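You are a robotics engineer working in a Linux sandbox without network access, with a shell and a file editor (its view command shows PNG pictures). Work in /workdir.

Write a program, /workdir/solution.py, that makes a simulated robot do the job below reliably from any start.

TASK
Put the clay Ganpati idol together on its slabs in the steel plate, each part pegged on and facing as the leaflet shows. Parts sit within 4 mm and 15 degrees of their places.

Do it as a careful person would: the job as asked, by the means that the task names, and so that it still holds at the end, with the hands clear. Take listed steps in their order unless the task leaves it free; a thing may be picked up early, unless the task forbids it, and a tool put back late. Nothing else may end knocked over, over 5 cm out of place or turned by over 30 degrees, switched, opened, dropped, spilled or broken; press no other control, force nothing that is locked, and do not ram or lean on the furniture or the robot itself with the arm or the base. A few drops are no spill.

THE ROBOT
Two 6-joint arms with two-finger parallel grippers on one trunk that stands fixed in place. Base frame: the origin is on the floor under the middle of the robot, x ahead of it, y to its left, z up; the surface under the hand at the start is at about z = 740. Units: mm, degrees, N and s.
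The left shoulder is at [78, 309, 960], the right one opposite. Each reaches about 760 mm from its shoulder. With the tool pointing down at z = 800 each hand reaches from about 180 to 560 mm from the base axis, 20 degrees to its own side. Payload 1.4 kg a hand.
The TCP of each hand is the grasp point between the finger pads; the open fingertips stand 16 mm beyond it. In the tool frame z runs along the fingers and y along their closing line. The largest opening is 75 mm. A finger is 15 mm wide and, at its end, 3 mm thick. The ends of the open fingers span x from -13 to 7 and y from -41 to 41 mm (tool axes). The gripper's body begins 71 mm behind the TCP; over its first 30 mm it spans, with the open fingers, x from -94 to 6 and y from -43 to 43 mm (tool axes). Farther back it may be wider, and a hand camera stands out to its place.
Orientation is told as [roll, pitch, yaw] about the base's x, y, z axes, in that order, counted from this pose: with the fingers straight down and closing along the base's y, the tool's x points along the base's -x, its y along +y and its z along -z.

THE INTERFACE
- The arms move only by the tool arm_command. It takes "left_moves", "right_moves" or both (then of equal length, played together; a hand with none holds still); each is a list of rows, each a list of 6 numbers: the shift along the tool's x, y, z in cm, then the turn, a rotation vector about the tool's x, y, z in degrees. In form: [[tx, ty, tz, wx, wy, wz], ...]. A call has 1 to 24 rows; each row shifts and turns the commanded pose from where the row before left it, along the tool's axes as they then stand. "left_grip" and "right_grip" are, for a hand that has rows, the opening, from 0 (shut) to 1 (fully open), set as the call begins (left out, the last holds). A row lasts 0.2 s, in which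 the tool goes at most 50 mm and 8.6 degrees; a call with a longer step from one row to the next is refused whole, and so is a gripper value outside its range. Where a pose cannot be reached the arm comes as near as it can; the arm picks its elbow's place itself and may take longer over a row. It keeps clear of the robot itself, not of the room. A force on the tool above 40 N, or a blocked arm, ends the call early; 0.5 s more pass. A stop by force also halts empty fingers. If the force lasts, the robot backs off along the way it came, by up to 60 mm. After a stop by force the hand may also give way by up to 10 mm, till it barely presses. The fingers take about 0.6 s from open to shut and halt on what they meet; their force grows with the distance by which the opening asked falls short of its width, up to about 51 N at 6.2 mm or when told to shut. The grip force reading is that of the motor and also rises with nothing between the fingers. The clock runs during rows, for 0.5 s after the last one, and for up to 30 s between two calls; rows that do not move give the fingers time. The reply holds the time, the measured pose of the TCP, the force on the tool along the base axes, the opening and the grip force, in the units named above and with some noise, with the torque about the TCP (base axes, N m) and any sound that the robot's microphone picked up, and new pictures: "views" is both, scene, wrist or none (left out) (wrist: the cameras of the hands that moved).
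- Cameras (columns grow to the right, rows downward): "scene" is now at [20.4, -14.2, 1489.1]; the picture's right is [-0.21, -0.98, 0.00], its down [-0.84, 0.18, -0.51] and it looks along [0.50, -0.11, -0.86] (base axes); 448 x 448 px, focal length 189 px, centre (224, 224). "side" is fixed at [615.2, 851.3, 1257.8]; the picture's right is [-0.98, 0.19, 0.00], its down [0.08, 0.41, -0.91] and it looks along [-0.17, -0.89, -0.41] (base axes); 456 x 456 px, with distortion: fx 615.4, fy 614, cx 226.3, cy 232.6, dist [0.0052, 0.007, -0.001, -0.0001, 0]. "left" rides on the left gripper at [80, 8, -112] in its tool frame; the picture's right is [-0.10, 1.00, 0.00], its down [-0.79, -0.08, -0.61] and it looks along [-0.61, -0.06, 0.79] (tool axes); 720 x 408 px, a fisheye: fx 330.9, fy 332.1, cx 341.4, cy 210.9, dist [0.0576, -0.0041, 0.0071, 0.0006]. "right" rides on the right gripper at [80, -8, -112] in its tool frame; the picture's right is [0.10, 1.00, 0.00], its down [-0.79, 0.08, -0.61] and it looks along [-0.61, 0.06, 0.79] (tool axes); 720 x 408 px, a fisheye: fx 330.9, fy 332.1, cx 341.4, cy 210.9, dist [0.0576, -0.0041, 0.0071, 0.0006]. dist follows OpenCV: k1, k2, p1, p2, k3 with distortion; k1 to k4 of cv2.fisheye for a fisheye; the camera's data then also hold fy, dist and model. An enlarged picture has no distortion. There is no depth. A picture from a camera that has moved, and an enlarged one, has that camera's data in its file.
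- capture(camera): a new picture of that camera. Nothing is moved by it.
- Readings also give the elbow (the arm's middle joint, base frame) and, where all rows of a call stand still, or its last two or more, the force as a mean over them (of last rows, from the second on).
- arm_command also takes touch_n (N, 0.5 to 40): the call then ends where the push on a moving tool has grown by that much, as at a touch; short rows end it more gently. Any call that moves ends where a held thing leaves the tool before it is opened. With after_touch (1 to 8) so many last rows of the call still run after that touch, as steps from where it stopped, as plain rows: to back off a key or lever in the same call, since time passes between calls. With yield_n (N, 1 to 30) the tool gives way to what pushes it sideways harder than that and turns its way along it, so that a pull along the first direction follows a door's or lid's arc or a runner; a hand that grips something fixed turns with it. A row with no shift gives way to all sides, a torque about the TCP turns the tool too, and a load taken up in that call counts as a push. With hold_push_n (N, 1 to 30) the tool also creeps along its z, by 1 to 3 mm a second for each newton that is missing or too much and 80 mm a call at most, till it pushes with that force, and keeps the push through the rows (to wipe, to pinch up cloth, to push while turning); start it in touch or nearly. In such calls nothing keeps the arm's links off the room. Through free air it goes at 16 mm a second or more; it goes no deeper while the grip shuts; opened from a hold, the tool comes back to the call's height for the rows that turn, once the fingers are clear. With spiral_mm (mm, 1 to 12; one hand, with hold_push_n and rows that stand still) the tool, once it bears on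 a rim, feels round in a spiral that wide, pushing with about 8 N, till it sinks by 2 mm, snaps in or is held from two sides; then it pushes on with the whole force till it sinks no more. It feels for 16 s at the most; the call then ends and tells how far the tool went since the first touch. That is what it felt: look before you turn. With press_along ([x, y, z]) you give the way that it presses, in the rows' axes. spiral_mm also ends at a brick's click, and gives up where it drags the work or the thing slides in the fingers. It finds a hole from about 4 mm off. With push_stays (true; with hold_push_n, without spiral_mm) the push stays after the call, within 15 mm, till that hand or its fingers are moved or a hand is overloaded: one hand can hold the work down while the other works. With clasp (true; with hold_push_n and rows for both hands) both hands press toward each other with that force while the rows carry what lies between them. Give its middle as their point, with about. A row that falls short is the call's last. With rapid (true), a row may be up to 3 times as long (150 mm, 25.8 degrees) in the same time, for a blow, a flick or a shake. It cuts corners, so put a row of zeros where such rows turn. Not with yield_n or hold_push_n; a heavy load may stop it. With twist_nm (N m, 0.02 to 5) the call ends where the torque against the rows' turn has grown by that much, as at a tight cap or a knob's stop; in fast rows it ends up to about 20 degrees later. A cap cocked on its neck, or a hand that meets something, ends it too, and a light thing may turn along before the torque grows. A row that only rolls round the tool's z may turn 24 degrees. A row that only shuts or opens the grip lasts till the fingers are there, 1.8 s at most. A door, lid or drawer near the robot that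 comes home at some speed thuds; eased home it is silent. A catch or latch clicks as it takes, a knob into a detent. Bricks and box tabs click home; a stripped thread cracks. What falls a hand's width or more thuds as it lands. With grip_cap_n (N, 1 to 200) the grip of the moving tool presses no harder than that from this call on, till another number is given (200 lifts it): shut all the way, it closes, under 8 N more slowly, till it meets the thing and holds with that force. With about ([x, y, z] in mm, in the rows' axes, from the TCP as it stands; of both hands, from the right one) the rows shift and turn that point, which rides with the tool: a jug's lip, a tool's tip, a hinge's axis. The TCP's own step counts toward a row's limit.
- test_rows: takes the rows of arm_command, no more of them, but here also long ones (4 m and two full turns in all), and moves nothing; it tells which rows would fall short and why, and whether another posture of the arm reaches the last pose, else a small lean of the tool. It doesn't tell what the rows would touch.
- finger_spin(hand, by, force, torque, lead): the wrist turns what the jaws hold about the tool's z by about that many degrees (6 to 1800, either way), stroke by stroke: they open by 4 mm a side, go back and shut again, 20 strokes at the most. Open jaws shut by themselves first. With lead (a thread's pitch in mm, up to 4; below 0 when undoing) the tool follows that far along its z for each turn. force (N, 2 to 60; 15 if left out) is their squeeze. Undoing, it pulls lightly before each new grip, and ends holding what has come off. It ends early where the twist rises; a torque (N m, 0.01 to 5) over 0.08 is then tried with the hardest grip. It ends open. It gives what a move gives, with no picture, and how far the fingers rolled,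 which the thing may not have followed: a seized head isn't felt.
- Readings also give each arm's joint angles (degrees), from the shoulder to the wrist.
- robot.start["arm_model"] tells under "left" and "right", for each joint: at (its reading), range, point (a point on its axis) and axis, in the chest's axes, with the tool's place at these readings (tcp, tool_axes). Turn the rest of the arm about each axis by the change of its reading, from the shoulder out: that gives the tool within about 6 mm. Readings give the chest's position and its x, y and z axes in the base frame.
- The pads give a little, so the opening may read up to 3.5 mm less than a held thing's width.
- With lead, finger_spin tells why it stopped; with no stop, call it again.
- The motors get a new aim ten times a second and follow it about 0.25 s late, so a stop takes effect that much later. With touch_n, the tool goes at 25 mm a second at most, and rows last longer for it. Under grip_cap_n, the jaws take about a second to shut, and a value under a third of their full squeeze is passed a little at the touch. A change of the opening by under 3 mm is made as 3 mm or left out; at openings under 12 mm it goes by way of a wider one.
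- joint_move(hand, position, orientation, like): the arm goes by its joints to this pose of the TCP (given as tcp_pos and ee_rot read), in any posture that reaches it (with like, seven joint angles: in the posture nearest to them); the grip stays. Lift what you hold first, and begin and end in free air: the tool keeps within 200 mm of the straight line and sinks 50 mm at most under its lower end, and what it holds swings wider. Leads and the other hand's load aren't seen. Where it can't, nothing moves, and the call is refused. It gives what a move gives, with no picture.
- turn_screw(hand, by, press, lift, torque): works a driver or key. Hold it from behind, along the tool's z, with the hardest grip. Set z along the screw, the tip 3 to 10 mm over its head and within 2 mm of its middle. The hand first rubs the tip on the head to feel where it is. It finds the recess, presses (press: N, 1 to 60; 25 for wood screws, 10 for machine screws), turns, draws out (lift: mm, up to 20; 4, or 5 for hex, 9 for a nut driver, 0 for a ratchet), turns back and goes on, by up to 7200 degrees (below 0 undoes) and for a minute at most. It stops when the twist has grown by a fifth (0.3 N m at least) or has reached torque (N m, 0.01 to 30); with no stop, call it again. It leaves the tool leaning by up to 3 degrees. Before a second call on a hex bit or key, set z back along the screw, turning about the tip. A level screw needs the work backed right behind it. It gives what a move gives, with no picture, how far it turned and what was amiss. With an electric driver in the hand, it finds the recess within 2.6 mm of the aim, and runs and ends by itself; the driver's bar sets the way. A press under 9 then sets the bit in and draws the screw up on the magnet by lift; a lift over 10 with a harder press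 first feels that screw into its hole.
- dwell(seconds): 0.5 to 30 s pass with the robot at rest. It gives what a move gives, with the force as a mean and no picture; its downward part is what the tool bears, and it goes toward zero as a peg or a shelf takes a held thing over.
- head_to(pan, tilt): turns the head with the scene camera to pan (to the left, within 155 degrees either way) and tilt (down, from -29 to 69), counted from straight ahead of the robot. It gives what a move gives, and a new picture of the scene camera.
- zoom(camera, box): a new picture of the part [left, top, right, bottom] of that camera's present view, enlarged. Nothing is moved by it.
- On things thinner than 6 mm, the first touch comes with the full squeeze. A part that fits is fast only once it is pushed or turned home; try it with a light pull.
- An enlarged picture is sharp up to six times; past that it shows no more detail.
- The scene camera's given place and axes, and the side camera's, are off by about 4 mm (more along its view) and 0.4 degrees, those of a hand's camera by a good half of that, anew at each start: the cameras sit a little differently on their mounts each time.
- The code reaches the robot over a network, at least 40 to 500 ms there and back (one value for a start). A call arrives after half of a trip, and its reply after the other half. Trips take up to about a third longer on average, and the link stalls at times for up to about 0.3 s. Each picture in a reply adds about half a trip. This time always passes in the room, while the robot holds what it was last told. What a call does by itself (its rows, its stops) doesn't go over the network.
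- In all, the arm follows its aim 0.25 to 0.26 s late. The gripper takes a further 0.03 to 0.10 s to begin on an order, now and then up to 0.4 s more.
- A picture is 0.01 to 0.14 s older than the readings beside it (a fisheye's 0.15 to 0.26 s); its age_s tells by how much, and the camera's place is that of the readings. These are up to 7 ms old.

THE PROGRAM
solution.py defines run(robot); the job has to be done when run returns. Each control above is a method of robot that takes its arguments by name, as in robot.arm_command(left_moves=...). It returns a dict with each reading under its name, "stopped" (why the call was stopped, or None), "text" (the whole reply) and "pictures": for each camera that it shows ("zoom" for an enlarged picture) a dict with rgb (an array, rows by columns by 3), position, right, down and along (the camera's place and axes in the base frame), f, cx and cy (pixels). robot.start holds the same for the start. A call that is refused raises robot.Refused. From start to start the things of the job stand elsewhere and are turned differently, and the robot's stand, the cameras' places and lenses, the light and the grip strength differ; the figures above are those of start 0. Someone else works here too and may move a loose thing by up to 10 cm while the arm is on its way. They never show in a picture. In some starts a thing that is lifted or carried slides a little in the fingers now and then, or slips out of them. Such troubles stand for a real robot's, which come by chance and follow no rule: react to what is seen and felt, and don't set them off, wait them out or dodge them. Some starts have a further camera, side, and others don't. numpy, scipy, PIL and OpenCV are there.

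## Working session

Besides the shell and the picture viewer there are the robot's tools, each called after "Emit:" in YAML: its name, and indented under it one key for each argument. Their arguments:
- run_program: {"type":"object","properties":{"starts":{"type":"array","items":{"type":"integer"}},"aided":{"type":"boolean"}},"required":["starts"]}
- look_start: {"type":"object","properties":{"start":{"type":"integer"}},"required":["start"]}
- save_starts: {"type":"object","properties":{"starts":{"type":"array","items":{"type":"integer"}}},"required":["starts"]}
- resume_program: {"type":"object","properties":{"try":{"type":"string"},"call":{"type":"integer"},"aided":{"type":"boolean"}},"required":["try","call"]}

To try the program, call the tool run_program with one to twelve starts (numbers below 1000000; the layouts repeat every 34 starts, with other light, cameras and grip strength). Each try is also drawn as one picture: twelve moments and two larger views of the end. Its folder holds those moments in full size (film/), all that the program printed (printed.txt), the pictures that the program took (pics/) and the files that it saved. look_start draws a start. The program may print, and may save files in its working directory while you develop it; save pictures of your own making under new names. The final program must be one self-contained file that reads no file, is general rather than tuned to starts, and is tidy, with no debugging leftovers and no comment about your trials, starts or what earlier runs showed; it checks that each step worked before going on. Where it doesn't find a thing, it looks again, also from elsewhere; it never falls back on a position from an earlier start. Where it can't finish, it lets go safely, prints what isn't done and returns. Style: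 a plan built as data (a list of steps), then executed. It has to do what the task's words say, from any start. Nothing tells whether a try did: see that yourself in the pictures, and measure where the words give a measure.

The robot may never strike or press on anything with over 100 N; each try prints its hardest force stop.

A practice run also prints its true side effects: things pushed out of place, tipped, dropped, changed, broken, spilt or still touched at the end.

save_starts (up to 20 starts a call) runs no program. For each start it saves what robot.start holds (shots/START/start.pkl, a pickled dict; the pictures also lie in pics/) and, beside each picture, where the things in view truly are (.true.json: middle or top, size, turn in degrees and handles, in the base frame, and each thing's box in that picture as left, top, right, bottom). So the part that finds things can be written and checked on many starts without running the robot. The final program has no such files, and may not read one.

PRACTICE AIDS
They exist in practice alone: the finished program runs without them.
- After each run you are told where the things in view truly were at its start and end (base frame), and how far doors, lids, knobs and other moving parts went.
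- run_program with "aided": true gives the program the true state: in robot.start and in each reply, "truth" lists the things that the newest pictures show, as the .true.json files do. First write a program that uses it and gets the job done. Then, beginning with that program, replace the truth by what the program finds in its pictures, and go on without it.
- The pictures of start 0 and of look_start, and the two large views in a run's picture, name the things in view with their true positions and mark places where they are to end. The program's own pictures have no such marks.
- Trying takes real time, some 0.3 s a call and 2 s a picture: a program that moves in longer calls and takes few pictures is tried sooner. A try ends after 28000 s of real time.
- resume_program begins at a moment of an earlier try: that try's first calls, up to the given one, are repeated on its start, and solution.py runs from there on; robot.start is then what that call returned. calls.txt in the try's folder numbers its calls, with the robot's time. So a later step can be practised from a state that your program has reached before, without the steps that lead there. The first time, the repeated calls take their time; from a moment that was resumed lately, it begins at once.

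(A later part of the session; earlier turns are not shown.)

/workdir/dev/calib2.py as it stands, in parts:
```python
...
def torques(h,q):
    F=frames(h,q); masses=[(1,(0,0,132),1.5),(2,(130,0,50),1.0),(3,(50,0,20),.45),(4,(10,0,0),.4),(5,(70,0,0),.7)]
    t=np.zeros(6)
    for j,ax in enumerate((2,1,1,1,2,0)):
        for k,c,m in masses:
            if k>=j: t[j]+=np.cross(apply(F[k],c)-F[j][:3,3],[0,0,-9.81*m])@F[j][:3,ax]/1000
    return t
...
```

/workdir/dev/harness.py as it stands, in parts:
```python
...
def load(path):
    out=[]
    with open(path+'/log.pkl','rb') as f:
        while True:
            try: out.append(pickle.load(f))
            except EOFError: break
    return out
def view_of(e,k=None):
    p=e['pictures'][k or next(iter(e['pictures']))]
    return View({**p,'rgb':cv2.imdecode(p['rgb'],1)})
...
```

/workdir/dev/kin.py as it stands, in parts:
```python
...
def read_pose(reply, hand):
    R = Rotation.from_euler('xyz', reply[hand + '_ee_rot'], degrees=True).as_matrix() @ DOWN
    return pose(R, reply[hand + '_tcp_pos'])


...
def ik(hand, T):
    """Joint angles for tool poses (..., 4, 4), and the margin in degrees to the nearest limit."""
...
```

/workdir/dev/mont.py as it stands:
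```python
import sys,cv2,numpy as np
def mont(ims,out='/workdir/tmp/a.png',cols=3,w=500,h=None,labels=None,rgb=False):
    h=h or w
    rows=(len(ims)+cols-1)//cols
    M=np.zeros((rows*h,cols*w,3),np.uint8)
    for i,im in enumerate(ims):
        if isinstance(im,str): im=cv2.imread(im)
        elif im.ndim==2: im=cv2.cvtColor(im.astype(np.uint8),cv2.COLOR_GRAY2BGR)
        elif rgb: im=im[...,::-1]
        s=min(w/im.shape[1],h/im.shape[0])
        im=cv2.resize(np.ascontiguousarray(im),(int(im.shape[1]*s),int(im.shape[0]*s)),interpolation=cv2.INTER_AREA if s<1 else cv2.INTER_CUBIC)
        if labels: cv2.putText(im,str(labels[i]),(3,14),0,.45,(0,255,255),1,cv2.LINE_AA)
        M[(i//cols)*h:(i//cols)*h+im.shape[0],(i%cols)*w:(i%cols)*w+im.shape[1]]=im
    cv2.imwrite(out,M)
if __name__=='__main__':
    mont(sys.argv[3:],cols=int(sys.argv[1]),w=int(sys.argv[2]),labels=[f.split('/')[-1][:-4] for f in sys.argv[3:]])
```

```bash
cd /workdir; cat > tmp/lag.py <<'E'
import sys; sys.path.insert(0,'dev')
from harness import *
from calib2 import torques
np.set_printoptions(precision=2)
L=load('runs/008_start13'); h='right'; prev=None; n=0
for e in L:
    if e['_name'] in('arm_command','dwell') and (h+'_moves' in e['_args'] or e['_name']=='dwell'):
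        q=ik(h,read_pose(e,h))[0]; c=ik(h,e['_cmd'][h])[0]
        if prev is not None and 4<n<24: print(e['_name'][:3],'dc',c-prev[1],'dq',q-prev[0],'lag',c-q,'F',np.array(e[h+'_mean force']) if h+'_mean force' in e else '')
        prev=(q,c); n+=1
for s in (0,1,3,4,5,6):
  L=load(f'runs/007_start{s}')
  for h in('left','right'):
    prev=None; A=[]
    for e in L:
        if e['_name']=='arm_command' and h+'_moves' in e['_args'] and e['_args'].get('views'):
            q=ik(h,read_pose(e,h))[0]; c=ik(h,e['_cmd'][h])[0]
            if prev is not None: A.append(np.r_[c-prev,c-q,torques(h,q)])
            prev=c
    A=np.array(A); out=[]
    for j in range(6):
        k=abs(A[:,j])>4; X=np.c_[np.sign(A[k,j]),np.ones(k.sum()),A[k,12+j]]; w=np.linalg.lstsq(X,A[k,6+j],rcond=None)[0]; out.append('%.2f %.2f %.2f (%.2f)'%(*w,np.std(A[k,6+j]-X@w)))
    print(s,h[0],' | '.join(out))
E
python tmp/lag.py
```

```text
dwe dc [0. 0. 0. 0. 0. 0.] dq [ 0.01  0.07 -0.09  0.12 -0.01  0.01] lag [ 0.01  0.11  0.35 -0.45  0.12 -0.37] F [-0.06  0.    0.2 ]
arm dc [ 0.   -0.84 -1.32  2.16  0.    0.  ] dq [ 0.   -0.13 -0.66  1.31 -0.01 -0.11] lag [ 0.   -0.6  -0.31  0.4   0.13 -0.26] F [ 0.23  0.15 -0.19]
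arm dc [ 0.    0.84  1.32 -2.16  0.    0.  ] dq [ 0.    0.08  0.82 -1.71 -0.02  0.03] lag [ 0.    0.17  0.19 -0.05  0.15 -0.29] F [0.29 0.18 0.06]
arm dc [ 1.45  0.75 -1.01  0.08 -0.53  1.36] dq [ 1.31  0.67 -0.31 -0.06 -0.17  0.84] lag [ 0.14  0.25 -0.51  0.08 -0.21  0.23] F [-1.15 -0.5  -0.14]
arm dc [-1.45 -0.75  1.01 -0.08  0.53 -1.36] dq [-1.12 -0.08  0.43  0.06  0.2  -0.87] lag [-0.19 -0.42  0.07 -0.06  0.12 -0.26] F [ 1.06  0.44 -0.05]
arm dc [-0.59  1.86 -2.59  0.8   0.21 -0.55] dq [-0.67  1.15 -2.21  0.43  0.12 -0.6 ] lag [-0.11  0.29 -0.31  0.32  0.21 -0.21] F [-1.06 -0.4  -0.27]
arm dc [ 0.59 -1.86  2.59 -0.8  -0.21  0.55] dq [ 0.31 -1.05  2.21 -0.38 -0.06  0.16] lag [ 0.18 -0.52  0.07 -0.1   0.06  0.18] F [ 1.12  0.2  -0.29]
arm dc [-15.    11.47 -11.25  22.85   5.71  97.77] dq [-13.64   9.89  -9.98  20.8    5.32  90.06] lag [-1.18  1.06 -1.2   1.94  0.45  7.9 ] F 
arm dc [0. 0. 0. 0. 0. 0.] dq [-0.92  0.84 -1.07  1.84  0.26  7.88] lag [-0.26  0.22 -0.13  0.1   0.19  0.01] F 
dwe dc [0. 0. 0. 0. 0. 0.] dq [-0.14  0.04  0.04  0.01  0.    0.04] lag [-0.12  0.18 -0.17  0.1   0.18 -0.03] F [-0.32  0.02 -0.17]
dwe dc [0. 0. 0. 0. 0. 0.] dq [-0.02  0.02 -0.03  0.01 -0.   -0.02] lag [-0.11  0.17 -0.14  0.08  0.18 -0.01] F [-0.6   0.05 -0.11]
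arm dc [ 0.   -0.86 -1.13  1.98  0.    0.  ] dq [ 0.02 -0.25 -0.9   1.81  0.03  0.06] lag [-0.13 -0.44 -0.37  0.26  0.15 -0.07] F [ 0.29  0.14 -0.63]
arm dc [ 0.    0.86  1.13 -1.98  0.    0.  ] dq [-0.05  0.21  0.46 -1.44  0.07 -0.07] lag [-0.08  0.2   0.29 -0.29  0.09 -0.  ] F [ 0.01 -0.09  0.29]
arm dc [ 1.49  0.19 -0.3  -0.25  0.04  1.53] dq [ 1.35  0.13 -0.15  0.09 -0.05  1.4 ] lag [ 0.06  0.26  0.14 -0.63  0.17  0.13] F [-0.28 -0.14  0.13]
arm dc [-1.49 -0.19  0.3   0.25 -0.04 -1.53] dq [-1.28 -0.03  0.12 -0.09 -0.05 -1.24] lag [-0.14  0.11  0.32 -0.29  0.18 -0.15] F [ 0.29 -0.07 -0.13]
arm dc [-0.19  2.   -3.19  1.23 -0.01 -0.19] dq [-0.25  1.71 -2.57  0.89 -0.   -0.16] lag [-0.08  0.4  -0.3   0.05  0.18 -0.19] F [-1.12  0.28 -0.28]
arm dc [ 0.19 -2.    3.19 -1.23  0.01  0.19] dq [ 0.1  -0.93  2.52 -0.61  0.04 -0.04] lag [ 0.01 -0.67  0.37 -0.58  0.15  0.04] F [ 1.08  0.   -0.09]
arm dc [ 14.35 -13.29  13.6  -17.1  -23.1  -38.37] dq [ 14.09 -13.52  13.4  -16.88 -22.65 -38.04] lag [ 0.27 -0.45  0.57 -0.79 -0.3  -0.29] F 
dwe dc [0. 0. 0. 0. 0. 0.] dq [-0.03  0.04 -0.03  0.06  0.06  0.09] lag [ 0.3  -0.48  0.6  -0.85 -0.37 -0.38] F [0.51 0.06 0.06]
0 l 0.15 0.11 0.00 (0.17) | 0.39 0.36 -0.03 (0.35) | 0.26 -0.11 0.04 (0.67) | 0.20 -0.15 -0.11 (0.45) | 0.22 0.08 -0.25 (0.15) | 0.27 0.04 -0.00 (0.21)
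0 r 0.15 -0.00 0.00 (0.12) | 0.41 0.68 -0.07 (0.18) | 0.26 0.66 -0.15 (0.24) | 0.24 -0.13 0.19 (0.22) | 0.26 -0.07 -0.12 (0.13) | 0.26 -0.02 -0.00 (0.20)
1 l 0.11 -0.08 0.00 (0.12) | 0.33 -0.10 0.01 (0.21) | 0.27 -0.25 0.00 (0.26) | 0.14 0.27 -0.06 (0.24) | 0.26 -0.07 -0.09 (0.13) | 0.31 -0.15 -0.00 (0.17)
1 r 0.11 0.03 0.00 (0.12) | 0.36 -0.29 0.02 (0.16) | 0.32 0.59 -0.13 (0.23) | 0.22 0.04 0.10 (0.21) | 0.27 -0.04 -0.18 (0.18) | 0.25 -0.04 -0.00 (0.15)
3 l 0.15 -0.04 0.00 (0.17) | 0.36 0.14 -0.02 (0.30) | 0.13 0.19 -0.02 (0.51) | 0.03 0.18 -0.20 (0.43) | 0.25 -0.06 0.11 (0.17) | 0.23 0.00 -0.00 (0.27)
3 r 0.18 0.10 0.00 (0.18) | 0.36 0.20 -0.04 (0.29) | 0.29 -1.86 0.40 (0.43) | 0.07 0.10 -0.51 (0.39) | 0.22 -0.12 -0.33 (0.19) | 0.24 0.20 -0.00 (0.31)
4 l 0.15 -0.07 0.00 (0.19) | 0.35 0.37 -0.04 (0.28) | 0.25 -0.37 0.06 (0.40) | 0.24 0.02 -0.17 (0.37) | 0.14 0.16 -0.68 (0.18) | 0.20 -0.07 0.00 (0.20)
4 r 0.14 0.23 0.00 (0.24) | 0.32 0.84 -0.10 (0.22) | 0.20 -1.80 0.34 (0.35) | 0.17 0.03 -0.16 (0.32) | 0.21 -0.19 -0.27 (0.24) | 0.31 0.16 0.00 (0.25)
5 l 0.16 -0.12 0.00 (0.15) | 0.35 0.06 0.01 (0.28) | 0.35 0.64 -0.18 (0.44) | 0.41 -0.01 0.29 (0.37) | 0.23 0.07 -0.19 (0.15) | 0.32 -0.04 0.00 (0.18)
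5 r 0.10 0.09 0.00 (0.14) | 0.29 0.42 -0.03 (0.18) | 0.22 -0.15 -0.00 (0.27) | 0.15 0.06 -0.09 (0.27) | 0.25 0.02 -0.01 (0.12) | 0.29 0.09 0.00 (0.24)
6 l 0.15 -0.08 0.00 (0.22) | 0.43 0.28 -0.04 (0.25) | 0.26 0.46 -0.02 (0.42) | 0.18 -0.34 0.01 (0.39) | 0.21 0.04 -0.16 (0.17) | 0.22 -0.04 0.00 (0.22)
6 r 0.10 0.12 0.00 (0.28) | 0.27 0.13 -0.02 (0.28) | 0.21 -0.97 0.19 (0.33) | 0.09 0.10 -0.32 (0.44) | 0.27 -0.06 -0.28 (0.18) | 0.37 0.19 -0.00 (0.39)
```

```bash
cd /workdir; cat runs/006_start2/solution.py | sed -n 15,60p; cat > tmp/g.py <<'E'
import sys; sys.path.insert(0,'dev')
from harness import *
from mont import mont
L=load('runs/006_start13'); ims=[];lab=[]
for e in L:
    t=e['_tag']
    if t and (t[0] in('gside','grip') or t in('gside','grip')) and e['pictures']:
        for k in e['pictures']: ims.append(view_of(e,k).rgb); lab.append(str(t)+k)
print(lab)
mont(ims[:15],cols=5,w=360,labels=lab,rgb=True)
E
python tmp/g.py
```

```text
            if ik(h,T)[1]<4 or not clear(h,T,base) or not path_clear(h,g.cmd[h],T,base): continue
            if apply(T,hand_cloud())[:,0].min()<170: continue
            g.gojoint(h,T,settle=2,views='wrist',tag=('raw',h))
            v=g.raw[h]; g.zoom(h,v.project(base),min(200,331*125/d+22),tag=('zoom',h)); n+=1
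            if n>=32: break
        print(h,n)
        if h=='left':
            for k,(yaw,tilt,grip) in enumerate([(-10,0,1),(80,0,1),(80,0,0),(-10,0,0),(-10,0,.4),(-100,0,.4)]):
                T=down_pose((420,200,930),yaw,tilt)
                g.gojoint(h,shifted(T,(0,0,30)));g.go(h,T,settle=4,left_grip=grip,views='wrist',tag='grip')
                g.call('capture',camera='side')
                g.zoom('side',g.raw['side'].project(apply(T,(-15,0,-60))),130,tag='gside')
        g.park(h)
['gripleft', 'gsidezoom', 'gripleft', 'gsidezoom', 'gripleft', 'gsidezoom', 'gripleft', 'gsidezoom', 'gripleft', 'gsidezoom', 'gripleft', 'gsidezoom']
```

View /workdir/tmp/a.png

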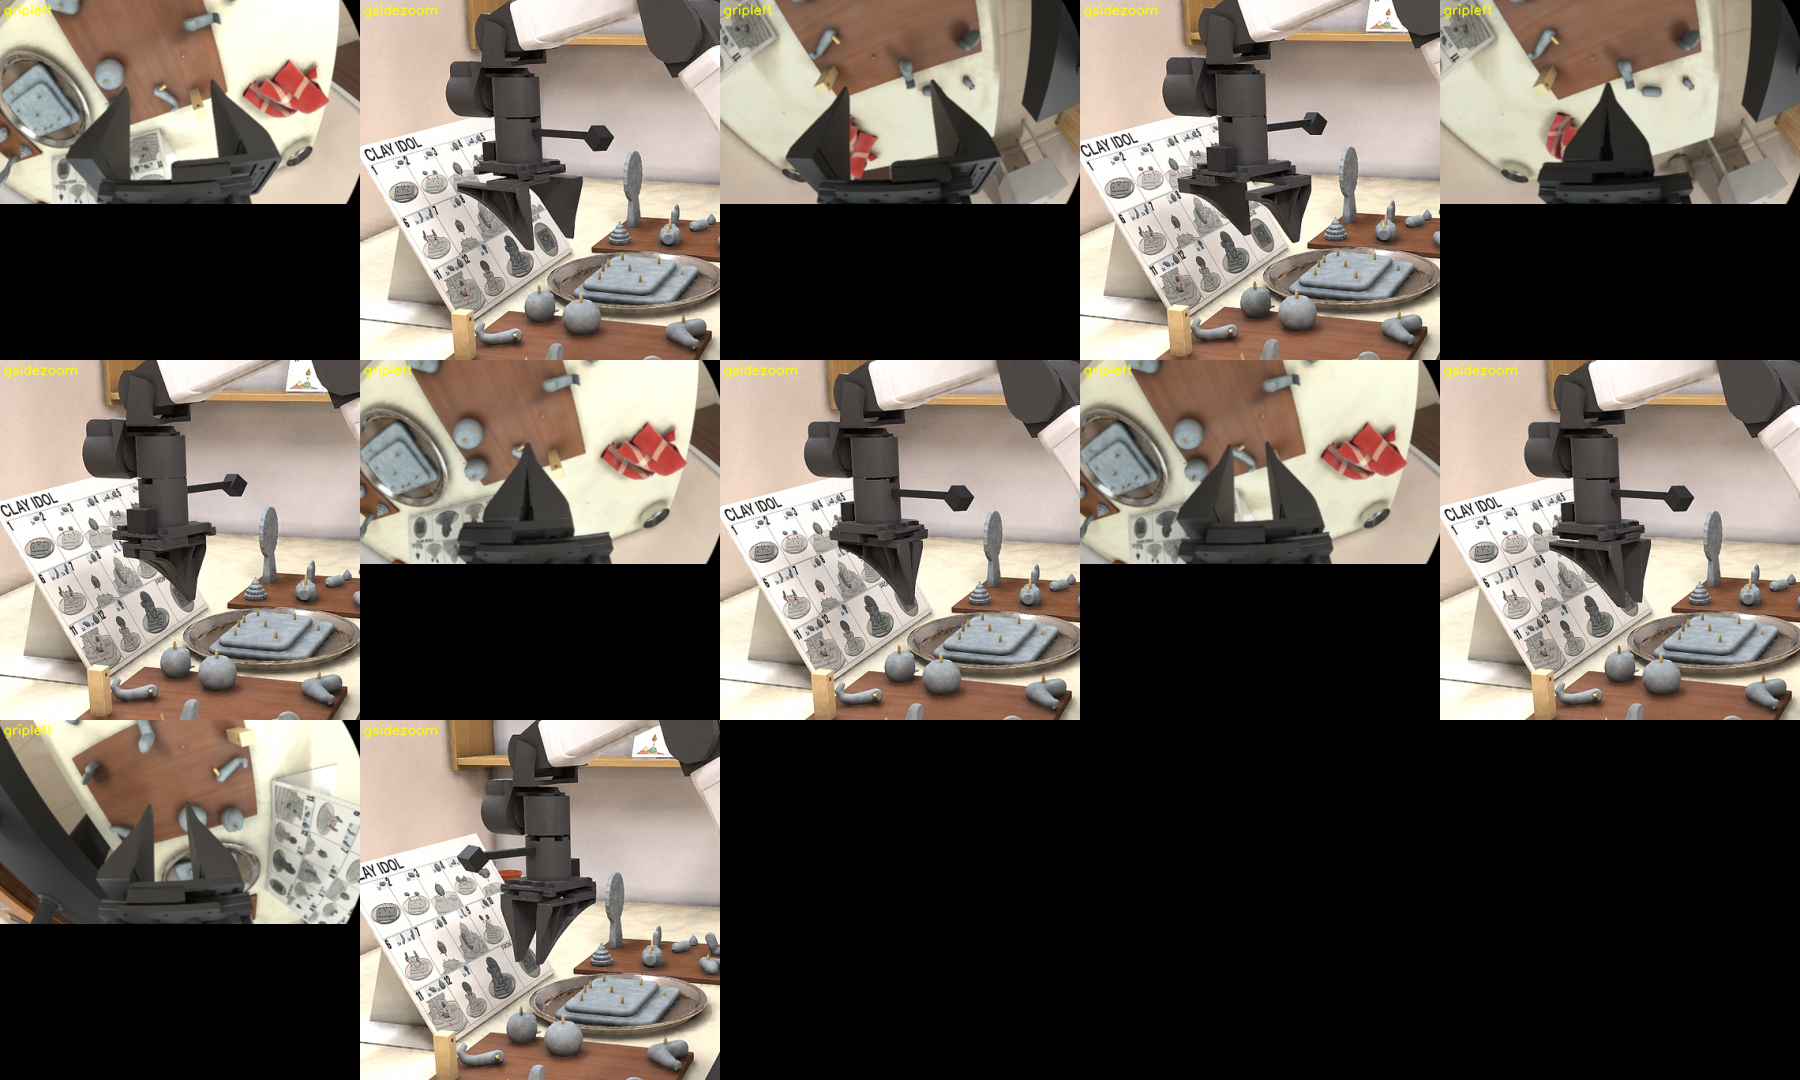

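```bash
mkdir -p /workdir/src; cd /workdir/src; cat > 10_geometry.py <<'E'
import itertools
from dataclasses import dataclass, field

import cv2
import numpy as np
from scipy import ndimage
from scipy.optimize import least_squares, linear_sum_assignment
from scipy.spatial.transform import Rotation

HANDS = ('left', 'right')
OTHER = {'left': 'right', 'right': 'left'}
SIDE = {'left': 1, 'right': -1}
X, Y, Z = np.eye(3)
TABLE = 740.0
RANDOM = np.random.default_rng(0)


class Trouble(Exception):
    """A step did not work out; the message tells what was seen or felt."""


# ======================================================================== geometry

def norm(v):
    return np.sqrt(np.einsum('...i,...i', v, v))


def unit(v):
    v = np.asarray(v, float)
    return v / (norm(v)[..., None] + 1e-12)


def turn(vector):
    """Rotation matrices from rotation vectors in degrees."""
    vector = np.radians(vector)
    return Rotation.from_rotvec(vector.reshape(-1, 3)).as_matrix().reshape(vector.shape + (3,))


def rot(axis, degrees):
    return turn(unit(axis) * np.asarray(degrees, float)[..., None])


def rotvec(R):
    return np.degrees(Rotation.from_matrix(R.reshape(-1, 3, 3)).as_rotvec()).reshape(R.shape[:-1])


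def angle(a, b):
    return np.degrees(np.arccos(np.clip(np.einsum('...i,...i', unit(a), unit(b)), -1, 1)))


def pose(R=np.eye(3), p=(0, 0, 0)):
    R, p = np.asarray(R, float), np.asarray(p, float)
    T = np.zeros(np.broadcast_shapes(R.shape[:-2], p.shape[:-1]) + (4, 4))
    T[..., :3, :3], T[..., :3, 3], T[..., 3, 3] = R, p, 1
    return T


def inv(T):
    R = np.swapaxes(T[..., :3, :3], -1, -2)
    return pose(R, -(R @ T[..., :3, 3:])[..., 0])


def apply(T, points):
    """Points (3,) or (n, 3) carried by one pose or by a stack of poses."""
    points = np.asarray(points, float)
    if points.ndim == 1:
        return T[..., :3, :3] @ points + T[..., :3, 3]
    return points @ np.swapaxes(T[..., :3, :3], -1, -2) + T[..., None, :3, 3]


def shifted(T, by):
    return pose(T[..., :3, :3], T[..., :3, 3] + np.asarray(by, float))


def nudge(x):
    """The pose of a small turn x[:3] (degrees) and a shift x[3:]."""
    return pose(turn(x[..., :3]), x[..., 3:6])


def frame(z, x):
    """Axes with the given z, and with x as near to the given one as that allows."""
    z = unit(z)
    y = unit(np.cross(z, x))
    return np.stack([np.cross(y, z), y, np.broadcast_to(z, y.shape)], -1)


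def bearing(azimuth, elevation):
    a, e = np.broadcast_arrays(np.radians(azimuth), np.radians(elevation))
    return np.stack([np.cos(e) * np.cos(a), np.cos(e) * np.sin(a), np.sin(e)], -1)


def between(A, B, share):
    """Poses on the straight way from A to B."""
    share = np.asarray(share, float)[..., None]
    return pose(A[:3, :3] @ turn(rotvec(A[:3, :3].T @ B[:3, :3]) * share), A[:3, 3] + (B[:3, 3] - A[:3, 3]) * share)

E
cat > 20_kinematics.py <<'E'
# ======================================================================== kinematics

SHOULDER = {'left': np.array([60.0, 300.0, 960.0]), 'right': np.array([60.0, -300.0, 960.0])}
JOINTS = ((2, (0, 0, 0)), (1, (20, 0, 0)), (1, (0, 0, 264)), (1, (245, 0, 60)), (2, (74, 0, 0)), (0, (0, 0, 0)))
LIMITS = np.array([[-148, 148], [-88, 118], [2, 175], [-88, 88], [-88, 88], [-118, 118.0]])
FLANGE = pose([[0, 0, 1], [0, 1, 0], [-1, 0, 0]], (166.3, 0, -44))
DOWN = np.diag([-1.0, 1.0, -1.0])
LINK_MASSES = ((1, (0, 0, 132), 1.5), (2, (130, 0, 50), 1.0), (3, (50, 0, 20), 0.45), (4, (10, 0, 0), 0.4),
               (5, (70, 0, 0), 0.7))
HOME_JOINTS = np.array([0, 11, 109, 60, 0, 0.0])


def link_frames(hand, q):
    """Frames of the six links and of the tool for joint angles (..., 6)."""
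    q = np.radians(np.asarray(q, float) - [0, 0, 90, 0, 0, 0])
    T, frames = pose(p=SHOULDER[hand]), []
    for k, (axis, offset) in enumerate(JOINTS):
        J = pose(p=np.broadcast_to(offset, q.shape[:-1] + (3,)))
        i, j = (axis + 1) % 3, (axis + 2) % 3
        J[..., i, i] = J[..., j, j] = np.cos(q[..., k])
        J[..., j, i] = np.sin(q[..., k])
        J[..., i, j] = -J[..., j, i]
        T = T @ J
        frames.append(T)
    return frames + [T @ FLANGE]


def fk(hand, q):
    return link_frames(hand, q)[-1]


def ik(hand, T):
    """Joint angles for tool poses (..., 4, 4), and how many degrees they keep from the nearest limit."""
    R, p = T[..., :3, :3], T[..., :3, 3]
    w = p - 166.3 * R[..., 2] - 44 * R[..., 0] - SHOULDER[hand]
    q1 = np.arctan2(w[..., 1], w[..., 0])
    M = R @ FLANGE[:3, :3].T
    c, s = np.cos(q1)[..., None], np.sin(q1)[..., None]
    n0, n1, n2 = c * M[..., 0, :] + s * M[..., 1, :], c * M[..., 1, :] - s * M[..., 0, :], M[..., 2, :]
    q5 = np.arcsin(np.clip(n1[..., 0], -1, 1))
    q6 = np.arctan2(-n1[..., 2], n1[..., 1])
    pitch = np.arctan2(-n2[..., 0], n0[..., 0])
    r = np.hypot(w[..., 0], w[..., 1]) - 20 - 74 * np.cos(pitch)
    h = w[..., 2] + 74 * np.sin(pitch)
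    upper, fore = 264.0, np.hypot(245, 60)
    cos_bend = (r * r + h * h - upper ** 2 - fore ** 2) / (2 * upper * fore)
    bend = np.arccos(np.clip(cos_bend, -1, 1))
    q2 = np.arctan2(r, h) - np.arctan2(fore * np.sin(bend), upper + fore * np.cos(bend))
    q3 = bend + np.arctan2(60, 245)
    q4 = (pitch - q2 - q3 + 1.5 * np.pi) % (2 * np.pi) - np.pi
    q = np.degrees(np.stack([q1, q2, q3, q4, q5, q6], -1))
    margin = np.minimum(q - LIMITS[:, 0], LIMITS[:, 1] - q).min(-1)
    stretch = np.where(cos_bend < 1, np.degrees(bend) - 12, -12 - 100 * (cos_bend - 1))
    return q, np.minimum(margin, stretch)


def sag(hand, q):
    """How far the links hang off their motors' angles under their own weight, in degrees."""
    frames = link_frames(hand, q)
    torque = np.zeros(np.shape(q))
    for link, centre, mass in LINK_MASSES:
        for j in range(link + 1):
            lever = apply(frames[link], centre) - frames[j][..., :3, 3]
            axis = frames[j][..., :3, JOINTS[j][0]]
            torque[..., j] += 0.00981 * mass * (lever[..., 0] * axis[..., 1] - lever[..., 1] * axis[..., 0])
    return (torque * [0, 0.066, -0.06, 0.40, 0.18, 0] + np.tanh(torque / 0.05) * [0, 0, 0, 0.10, 0.11, 0]
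            + [0, -1.03, 0.93, -0.07, 0, 0])


def backlash(lag):
    """How far the links trail their motors, from how far the motors trail their command."""
    return np.clip(lag, -0.5, 0.5) * [-0.42, -0.06, -0.03, -0.03, 0.09, -0.24]


def read_pose(reply, hand):
    R = Rotation.from_euler('xyz', reply[hand + '_ee_rot'], degrees=True).as_matrix() @ DOWN
    return pose(R, reply[hand + '_tcp_pos'])


class ArmModel:
    """Where an arm truly is. Its errors: six joint zeros, a shift of the shoulder, the seat of the camera."""
    SPREAD = np.array([0.6, 0.45, 0.5, 2.2, 2.0, 2.5, 1.5, 1.5, 1.5, 0.14, 0.14, 0.14, 1.4, 1.4, 3.5])

    def __init__(self, hand, nominal_mount):
        self.hand, self.nominal_mount = hand, nominal_mount
        self.set(np.zeros(15))

    def set(self, errors):
        self.errors, self.zeros = errors, errors[:6]
        self.shift = errors[6:9] + (fk(self.hand, HOME_JOINTS) - fk(self.hand, HOME_JOINTS + self.zeros))[:3, 3]
        self.mount = self.nominal_mount @ nudge(errors[9:])

    def links(self, q):
        return [shifted(T, self.shift) for T in link_frames(self.hand, q)]

    def tool(self, q):
        """The tool's pose at true joint angles."""
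        return shifted(fk(self.hand, q), self.shift)

    def motors(self, q):
        """What the motors read at true joint angles."""
        return q - self.zeros - sag(self.hand, q - self.zeros)

    def solve(self, T):
        """True joint angles for true tool poses, and the margin that the motors then keep from their limits."""
        q, margin = ik(self.hand, shifted(T, -self.shift))
        motors = q - self.zeros
        limit = np.minimum(motors - LIMITS[:, 0], LIMITS[:, 1] - motors).min(-1)
        return q, np.minimum(np.minimum(limit, motors[..., 2] - 26), margin + 2)

E
cat > 30_camera.py <<'E'
# ======================================================================== cameras

class View:
    """One picture with its camera. T takes the camera's axes (right, down, along) to the base frame."""

    def __init__(self, rgb, T, f, c, fisheye=None):
        self.rgb, self.T, self.f, self.c, self.fisheye = rgb, T, np.broadcast_to(f, 2), np.asarray(c), fisheye

    @classmethod
    def of(cls, picture):
        U, _, Vt = np.linalg.svd(np.stack([picture['right'], picture['down'], picture['along']], 1))
        return cls(picture['rgb'], pose(U @ Vt, picture['position']), [picture['f'], picture.get('fy', picture['f'])],
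                   [picture['cx'], picture['cy']], picture['dist'] if picture.get('model') == 'fisheye' else None)

    @property
    def eye(self):
        return self.T[:3, 3]

    def at(self, T):
        """The same picture with its camera's pose told in another frame."""
        return View(self.rgb, T, self.f, self.c, self.fisheye)

    def pixels(self, P):
        """Pixels of points given in the camera's axes."""
        if self.fisheye is None:
            return P[..., :2] / np.maximum(P[..., 2:], 1.0) * self.f + self.c
        r = np.hypot(P[..., 0], P[..., 1]) + 1e-9
        a = np.arctan2(r, P[..., 2])
        bent = a * np.polyval([*self.fisheye[::-1], 1], a * a)
        return P[..., :2] * (bent / r)[..., None] * self.f + self.c

    def project(self, points):
        return self.pixels((np.asarray(points, float) - self.eye) @ self.T[:3, :3])

    def rays(self, uv):
        m = (np.asarray(uv, float) - self.c) / self.f
        return unit(np.concatenate([m, np.ones_like(m[..., :1])], -1)) @ self.T[:3, :3].T

    def on_level(self, uv, z):
        d = self.rays(uv)
        return self.eye + d * ((z - self.eye[2]) / d[..., 2:])

    def scale(self, point):
        """Pixels to the millimetre at a point."""
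        return self.f[0] / norm(np.asarray(point, float) - self.eye)

    def shows(self, uv, border=2):
        return ((uv > border) & (uv < np.array(self.rgb.shape[1::-1]) - border)).all(-1)

    def facing(self, centre, radius, scale):
        """The picture as a camera at the same place would take it that looks straight at a point."""
        R = frame(centre - self.eye, self.T[:3, 0])
        half, f = int(radius * scale), scale * norm(centre - self.eye)
        new = np.array([[f, 0, half - 0.5], [0, f, half - 0.5], [0, 0, 1]])
        old = np.array([[self.f[0], 0, self.c[0] - 0.5], [0, self.f[1], self.c[1] - 0.5], [0, 0, 1]])
        blurred = cv2.GaussianBlur(self.rgb, (0, 0), max(0.3, 0.4 * self.f[0] / f))
        rgb = cv2.warpPerspective(blurred, new @ R.T @ self.T[:3, :3] @ np.linalg.inv(old), (2 * half, 2 * half))
        return View(rgb, pose(R, self.eye), f, (half, half))

E
cat > 50_pegs.py <<'E'
# ======================================================================== pegs and self-calibration

BASE_PEGS = np.array([[56.3, 43, 32], [-56.3, 43, 32], [13.05, 53, 32], [-13.05, 53, 32], [0, 9.7, 32],
                      [52.2, -26.35, 32], [-52.2, -26.35, 32], [40.3, -72.6, 18.3]])


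def peg_spots(view, scale):
    """Middles of the tan spots of a peg's size that stand out from plain clay."""
    area = 45 * scale ** 2
    rgb = cv2.GaussianBlur(view.rgb.astype(np.float32), (0, 0), 0.8) + 10
    warm = np.log(rgb[..., 0] / rgb[..., 2])
    coarse = np.clip(warm * 100 + 100, 0, 255).astype(np.uint8)
    warm -= (cv2.medianBlur(coarse, min(int(np.sqrt(area) * 3.5) | 1, 255)).astype(np.float32) - 99.5) / 100
    labels, _ = ndimage.label(warm > 0.25)
    spots = []
    for label, box in enumerate(ndimage.find_objects(labels), 1):
        if not 0.2 * area < (labels[box] == label).sum() < 2.5 * area:
            continue
        box = tuple(slice(max(0, s.start - 5), s.stop + 5) for s in box)
        spot, values = labels[box] == label, warm[box]
        away = ndimage.distance_transform_cdt(~spot, 'taxicab')
        ring = values[(away > 3) & (away <= 5)]
        peak = np.percentile(values[spot], 70)
        if not ring.size or peak < 0.35 or np.percentile(abs(ring), 85) > 0.12:
            continue
        ground = np.median(ring)
        v, u = ndimage.center_of_mass(np.clip((values - ground) / (peak - ground) * 2.5 - 0.5, 0, 1) * (away <= 2))
        spots.append([u + box[1].start + 0.5, v + box[0].start + 0.5])
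    return np.reshape(spots, (-1, 2))


def match_base_pegs(view, base, reach):
    """Which of the base's pegs show where, if they lie within reach (mm) of their expected places."""
    scale = view.scale(base[:3, 3])
    spots, expected = peg_spots(view, scale), view.project(apply(base, BASE_PEGS))
    design = np.c_[expected, np.ones(len(expected))]
    best, best_score = None, 4
    for anchor, spot in itertools.product(expected[[4, 5, 6, 0, 1]], spots):
        if norm(spot - anchor) > reach * scale:
            continue
        guess = expected + spot - anchor
        for tolerance in (9, 6, 4):
            gaps = norm(guess[:, None] - spots)
            nearest, found = gaps.argmin(1), gaps.min(1) < tolerance * scale
            if found.sum() < 5:
                break
            guess = design @ np.linalg.lstsq(design[found], spots[nearest[found]], rcond=None)[0]
        else:
            score = found.sum() - gaps.min(1)[found].mean() / scale / 4
            if score > best_score and len(set(nearest[found])) == found.sum():
                best, best_score = (np.flatnonzero(found), spots[nearest[found]]), score
    return best


@dataclass
class Sighting:
    """Base pegs in one picture. posture is the arm's joint angles before its zeros are added."""
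    camera: str
    view: View
    posture: np.ndarray
    pegs: np.ndarray
    pixels: np.ndarray


def calibrate(sightings, models, base, scene_error):
    """Fits the arms' errors, the scene camera's and the base's place to all sightings; also gives their misses."""
    def unpack(x):
        for k, hand in enumerate(HANDS):
            models[hand].set(x[9 + 15 * k:24 + 15 * k])
        return shifted(base @ pose(rot(Z, x[2])), (x[0], x[1], 0)), nudge(x[3:9])

    def misses(x):
        placed, scene = unpack(x)
        pegs = apply(placed, BASE_PEGS)
        cameras = {hand: iter(models[hand].tool(postures[hand] + models[hand].zeros) @ models[hand].mount)
                   for hand in HANDS}
        return [(s.view.at(s.view.T @ scene if s.camera == 'scene' else next(cameras[s.camera])).project(pegs[s.pegs])
                 - s.pixels) / s.view.scale(base[:3, 3]) for s in sightings]

    def residuals(x):
        r = np.concatenate(misses(x)).ravel() / 0.6
        return np.r_[r / (1 + (r / 2) ** 2) ** 0.25, x / spread]

    postures = {hand: np.reshape([s.posture for s in sightings if s.camera == hand], (-1, 6)) for hand in HANDS}
    spread = np.r_[30, 30, 10, 0.3, 0.3, 0.3, 3, 3, 7, ArmModel.SPREAD, ArmModel.SPREAD]
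    first = np.r_[0, 0, 0, rotvec(scene_error[:3, :3]), scene_error[:3, 3], *(models[hand].errors for hand in HANDS)]
    x = least_squares(residuals, first, x_scale=spread, ftol=1e-4, max_nfev=20).x
    return (*unpack(x), np.array([np.median(norm(m)) for m in misses(x)]))

E
cat > ../build.py <<'E'
import glob,sys
src=''.join(open(f).read().rstrip('\n')+'\n\n\n' for f in sorted(glob.glob('/workdir/src/[0-9]*.py'))).rstrip('\n')+'\n'
open('/workdir/dev/lib.py','w').write(src)
if 'final' in sys.argv: open('/workdir/solution.py','w').write(src)
E
cd ..; python build.py; cat > dev/extract.py <<'E'
import sys,pickle,time; sys.path.insert(0,'/workdir/dev')
from lib import *
from harness import load
np.set_printoptions(precision=1,suppress=True,linewidth=200)
def vw(e,k=None):
    p=e['pictures'][k or next(iter(e['pictures']))]; return View.of({**p,'rgb':cv2.imdecode(p['rgb'],1)})
def run(s):
    L=load(f'runs/007_start{s}'); b=L[0]['truth'][0]; B0=pose(rot(Z,b['yaw']),[*b['centre'][:2],740])
    models={h:ArmModel(h,inv(read_pose(L[0],h))@vw(L[0],h).T) for h in HANDS}
    def posture(e,v,h):
        q=ik(h,v.T@inv(models[h].nominal_mount))[0]; return q+sag(h,q)+backlash(ik(h,e['_cmd'][h])[0]-q)
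    S=[]
    for e in L:
        if e['_tag'] in (('zoom','left'),('zoom','right'),'base'):
            v=vw(e); m=match_base_pegs(v,B0,50)
            if m is None: continue
            h='scene' if e['_tag']=='base' else e['_tag'][1]
            S.append(Sighting(h,v,posture(e,v,h) if h!='scene' else None,*m))
    t0=time.time(); B,sc,miss=calibrate(S,models,B0,np.eye(4)); W=B0@inv(B)
    print(s,len(S),'%.1fs'%(time.time()-t0),np.median(miss).round(2),miss.max().round(1),B[:3,3]-B0[:3,3],rotvec(W[:3,:3])[2].round(2),models['left'].errors,models['right'].errors[:9],flush=True)
    out=[]
    for e in L:
        t=e['_tag']
        if t in('tile','base') or (t and t[0] in('part','zoom')):
            v=vw(e); h='scene' if t in('tile','base') else t[1]; p=e['pictures']['zoom']
            tool=None if h=='scene' else W@models[h].tool(posture(e,v,h)+models[h].zeros)
            out.append(dict(start=s,h=h,idx=t[2] if t[0]=='part' else None,png=p['rgb'],T=W@v.T@sc if h=='scene' else tool@models[h].mount,f=p['f'],c=(p['cx'],p['cy']),truth=e['truth'],tool=tool))
    pickle.dump(dict(views=out,truth=L[0]['truth'],B=B0),open(f'tmp/views_{s}.pkl','wb'))
if __name__=='__main__':
    for s in sys.argv[1:]: run(int(s))
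E
time python dev/extract.py 0 1 3 4 5 6 7 10 14 15 17 19
```

```text
0 20 0.3s 0.41 2.6 [0.1 0.3 0. ] -0.14 [-0.7  0.1  0.1 -1.4  2.3 -0.1 -0.3  0.7  0.9 -0.1  0.2  0.1  1.3 -2.6  0.7] [ 0.   0.   0.7 -2.9 -1.6 -5.3  0.8 -0.8  2. ]
1 20 0.2s 0.61 1.1 [ 2.  -0.6  0. ] 0.25 [ 1.   0.   0.  -0.9 -2.2 -1.7  0.2 -1.  -0.7  0.2  0.2  0.2 -2.3  0.4  0.4] [-1.2 -0.6  0.3 -1.4  1.8 -3.  -0.2  0.7  0.2]
3 21 0.3s 0.65 2.3 [1.  0.4 0. ] 0.31 [ 0.3  0.2 -0.1 -1.9 -0.3  0.1 -0.6  0.9  0.1  0.  -0.  -0.  -0.9  0.2  0.3] [ 0.2 -0.1  0.4 -4.  -0.4  0.9  0.9 -1.   2.2]
4 20 0.3s 0.46 1.4 [-1.8 -0.5  0. ] 0.34 [-0.2  0.7 -0.5  2.9  1.   2.3  0.5  1.  -0.9  0.1  0.1  0.1 -0.3 -1.9 -1.5] [ 0.6 -0.3  0.4 -2.2 -1.1 -0.8 -0.3 -0.8  2.7]
5 21 0.3s 0.41 1.1 [ 1.9 -0.4  0. ] 0.49 [ 0.4  0.6 -0.8  4.3 -0.4  1.6 -0.5  0.8 -0.8  0.2 -0.  -0.1  1.5 -1.   3. ] [-0.1 -0.6  0.4  0.4 -0.9 -1.6  0.8 -1.1  0.5]
6 21 0.3s 0.5 1.2 [0.5 0.3 0. ] 0.14 [-0.   0.3  0.1 -3.2  2.3 -1.  -0.8 -0.9 -1.5 -0.1  0.1  0.   1.6  1.  -7. ] [-1.  -0.3  0.8  4.3  1.8 -2.4  0.8  0.5  1.1]
7 21 0.2s 0.49 1.5 [ 0. -1.  0.] 0.37 [ 0.2  0.3 -0.9 -2.1 -0.5  1.2 -0.5  0.4 -2.1 -0.1 -0.   0.  -2.  -0.6 -3.7] [-0.3 -0.2 -0.2  2.  -0.5 -1.2  0.4 -0.3 -0.5]
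10 21 0.2s 0.54 1.1 [-1.3  1.2  0. ] 0.02 [ 0.2  0.1  0.1 -0.9 -0.9 -1.2  0.1 -0.9 -1.5 -0.1  0.1  0.1 -2.2 -0.6  4.2] [-0.7  0.1 -0.4 -2.3 -0.  -4.1  0.   0.9 -1.1]
14 20 0.3s 0.64 1.6 [-1.4 -0.5  0. ] -0.09 [-0.1  0.4 -0.1 -1.2  0.6 -3.9  0.6  1.7 -1.7 -0.1 -0.  -0.   0.1 -0.4 -1.5] [ 0.9 -0.4 -0.6 -1.2 -3.6 -1.2 -0.4 -1.5  0.6]
15 20 0.4s 0.42 8.1 [ 0.6 -2.5  0. ] -0.35 [-0.5 -0.   0.   3.5  3.2  2.8 -0.1  1.8  1.4 -0.   0.  -0.   2.8 -1.   2.2] [ 0.1 -0.1  0.1  0.1 -0.5  1.6  0.3 -1.4  0.7]
17 20 0.2s 0.56 1.6 [-0.2  0.3  0. ] -0.21 [ 0.4  0.4 -0.2 -0.1 -1.1 -1.9  0.4  1.4 -0.4  0.1  0.1  0.1 -1.   1.4 -2.2] [ 0.1 -0.4 -0.1 -1.8 -0.5 -5.3 -0.2 -1.2  1.2]
19 21 0.3s 0.52 1.5 [0.8 0.2 0. ] -0.32 [-0.6 -0.   0.1  1.1  3.5 -1.4 -0.5  2.2  0.5  0.1 -0.   0.  -0.9 -1.6  4.9] [ 0.3 -0.6  0.3  1.2 -0.9  1.8  0.7 -2.6 -0.3]
real	0m29.145s
user	0m30.252s
sys	0m2.569s
```

```bash
cd /workdir; cat > dev/data.py <<'E'
import sys,pickle,time; sys.path.insert(0,'/workdir/dev')
from lib import *
from mont import mont
np.set_printoptions(precision=1,suppress=True,linewidth=200)
STARTS=[0,1,3,4,5,6,7,10,14,15,17,19]
KIND={1:'belly',2:'chest',3:'rleg',4:'bless',5:'bolster',6:'ear',7:'lleg',8:'open',9:'bolster',10:'ear',11:'head',12:'trunk',13:'crown',14:'modak',15:'mouse',16:'halo'}
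def mkview(d,img=True): return View(cv2.imdecode(d['png'],1) if img else None,d['T'],d['f'],d['c'])
def start_data(s):
    D=pickle.load(open(f'/workdir/tmp/views_{s}.pkl','rb')); t=D['truth']; o=t[8]
    c=np.array(o['centre'])+rot(Z,o['yaw']+90)@[236,-13,0]
    D['truth']=t+[dict(name='halo',centre=[c[0],c[1],831],yaw=o['yaw'],tilt=0)]
    return D
def upright(v,c,half,size=300,up=Z):
    c=np.asarray(c,float); z=unit(c-v.eye); R=frame(z,np.cross(z,up))
    f=size/2/half*norm(c-v.eye); K=np.array([[f,0,size/2-.5],[0,f,size/2-.5],[0,0,1]]); K0=np.array([[v.f[0],0,v.c[0]-.5],[0,v.f[1],v.c[1]-.5],[0,0,1]])
    im=cv2.warpPerspective(cv2.GaussianBlur(v.rgb,(0,0),max(.3,v.f[0]/f*.4)),K@R.T@v.T[:3,:3]@np.linalg.inv(K0),(size,size))
    return View(im,pose(R,v.eye),f,(size/2,size/2))
def load(path):
    out=[]
    with open(path+'/log.pkl','rb') as f:
        while True:
            try: out.append(pickle.load(f))
            except (EOFError,pickle.UnpicklingError): break
    return out
def vw(e,k=None):
    p=e['pictures'][k or next(iter(e['pictures']))]; return View.of({**p,'rgb':cv2.imdecode(p['rgb'],1)})
E
cat > tmp/v.py <<'E'
import sys; sys.path.insert(0,'/workdir/dev')
from data import *
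kinds=sys.argv[1:]; C={k:[] for k in kinds}
for s in STARTS:
    D=start_data(s)
    for d in D['views']:
        if d['idx'] and KIND[d['idx']] in kinds:
            t=D['truth'][d['idx']]
            if t['tilt']>8 and KIND[d['idx']]!='trunk': continue
            r=rot(Z,-t['yaw'])@unit(d['T'][:3,3]-t['centre']); C[KIND[d['idx']]].append((r,d,t,s))
ims=[];lab=[]
for k in kinds:
  for az,el in ((-90,10),(0,10),(90,10),(180,10),(-90,85),(-45,40)):
    w=bearing(az,el); r,d,t,s=max(C[k],key=lambda c:c[0]@w-(.03 if c[3] in(0,6,7,14,19) else 0))
    T=pose(rot(Z,t['yaw']),t['centre'])
    half=max(t.get('size',[170]))*.6+3; v=upright(mkview(d),t['centre'],half,320,Z if el<80 else T[:3,1]); im=v.rgb.copy()
    ax=[0,1] if el>80 else [0,2] if abs(r[1])>abs(r[0]) else [1,2]
    if el!=40:
      for a in range(-80,81,10):
        for b in range(-80,81,10):
            P=np.zeros(3);P[ax]=a,b; p=v.project(apply(T,P)).astype(int); cv2.circle(im,tuple(p),1,(255,0,0) if a*b else (255,255,0),-1)
    ims.append(im);lab.append('%s az%.0f el%.0f'%(k,np.degrees(np.arctan2(r[1],r[0])),np.degrees(np.arcsin(r[2]))))
mont(ims,cols=6,w=320,labels=lab,rgb=True)
E
python tmp/v.py belly chest rleg bless open
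```

```text
(no output)
```

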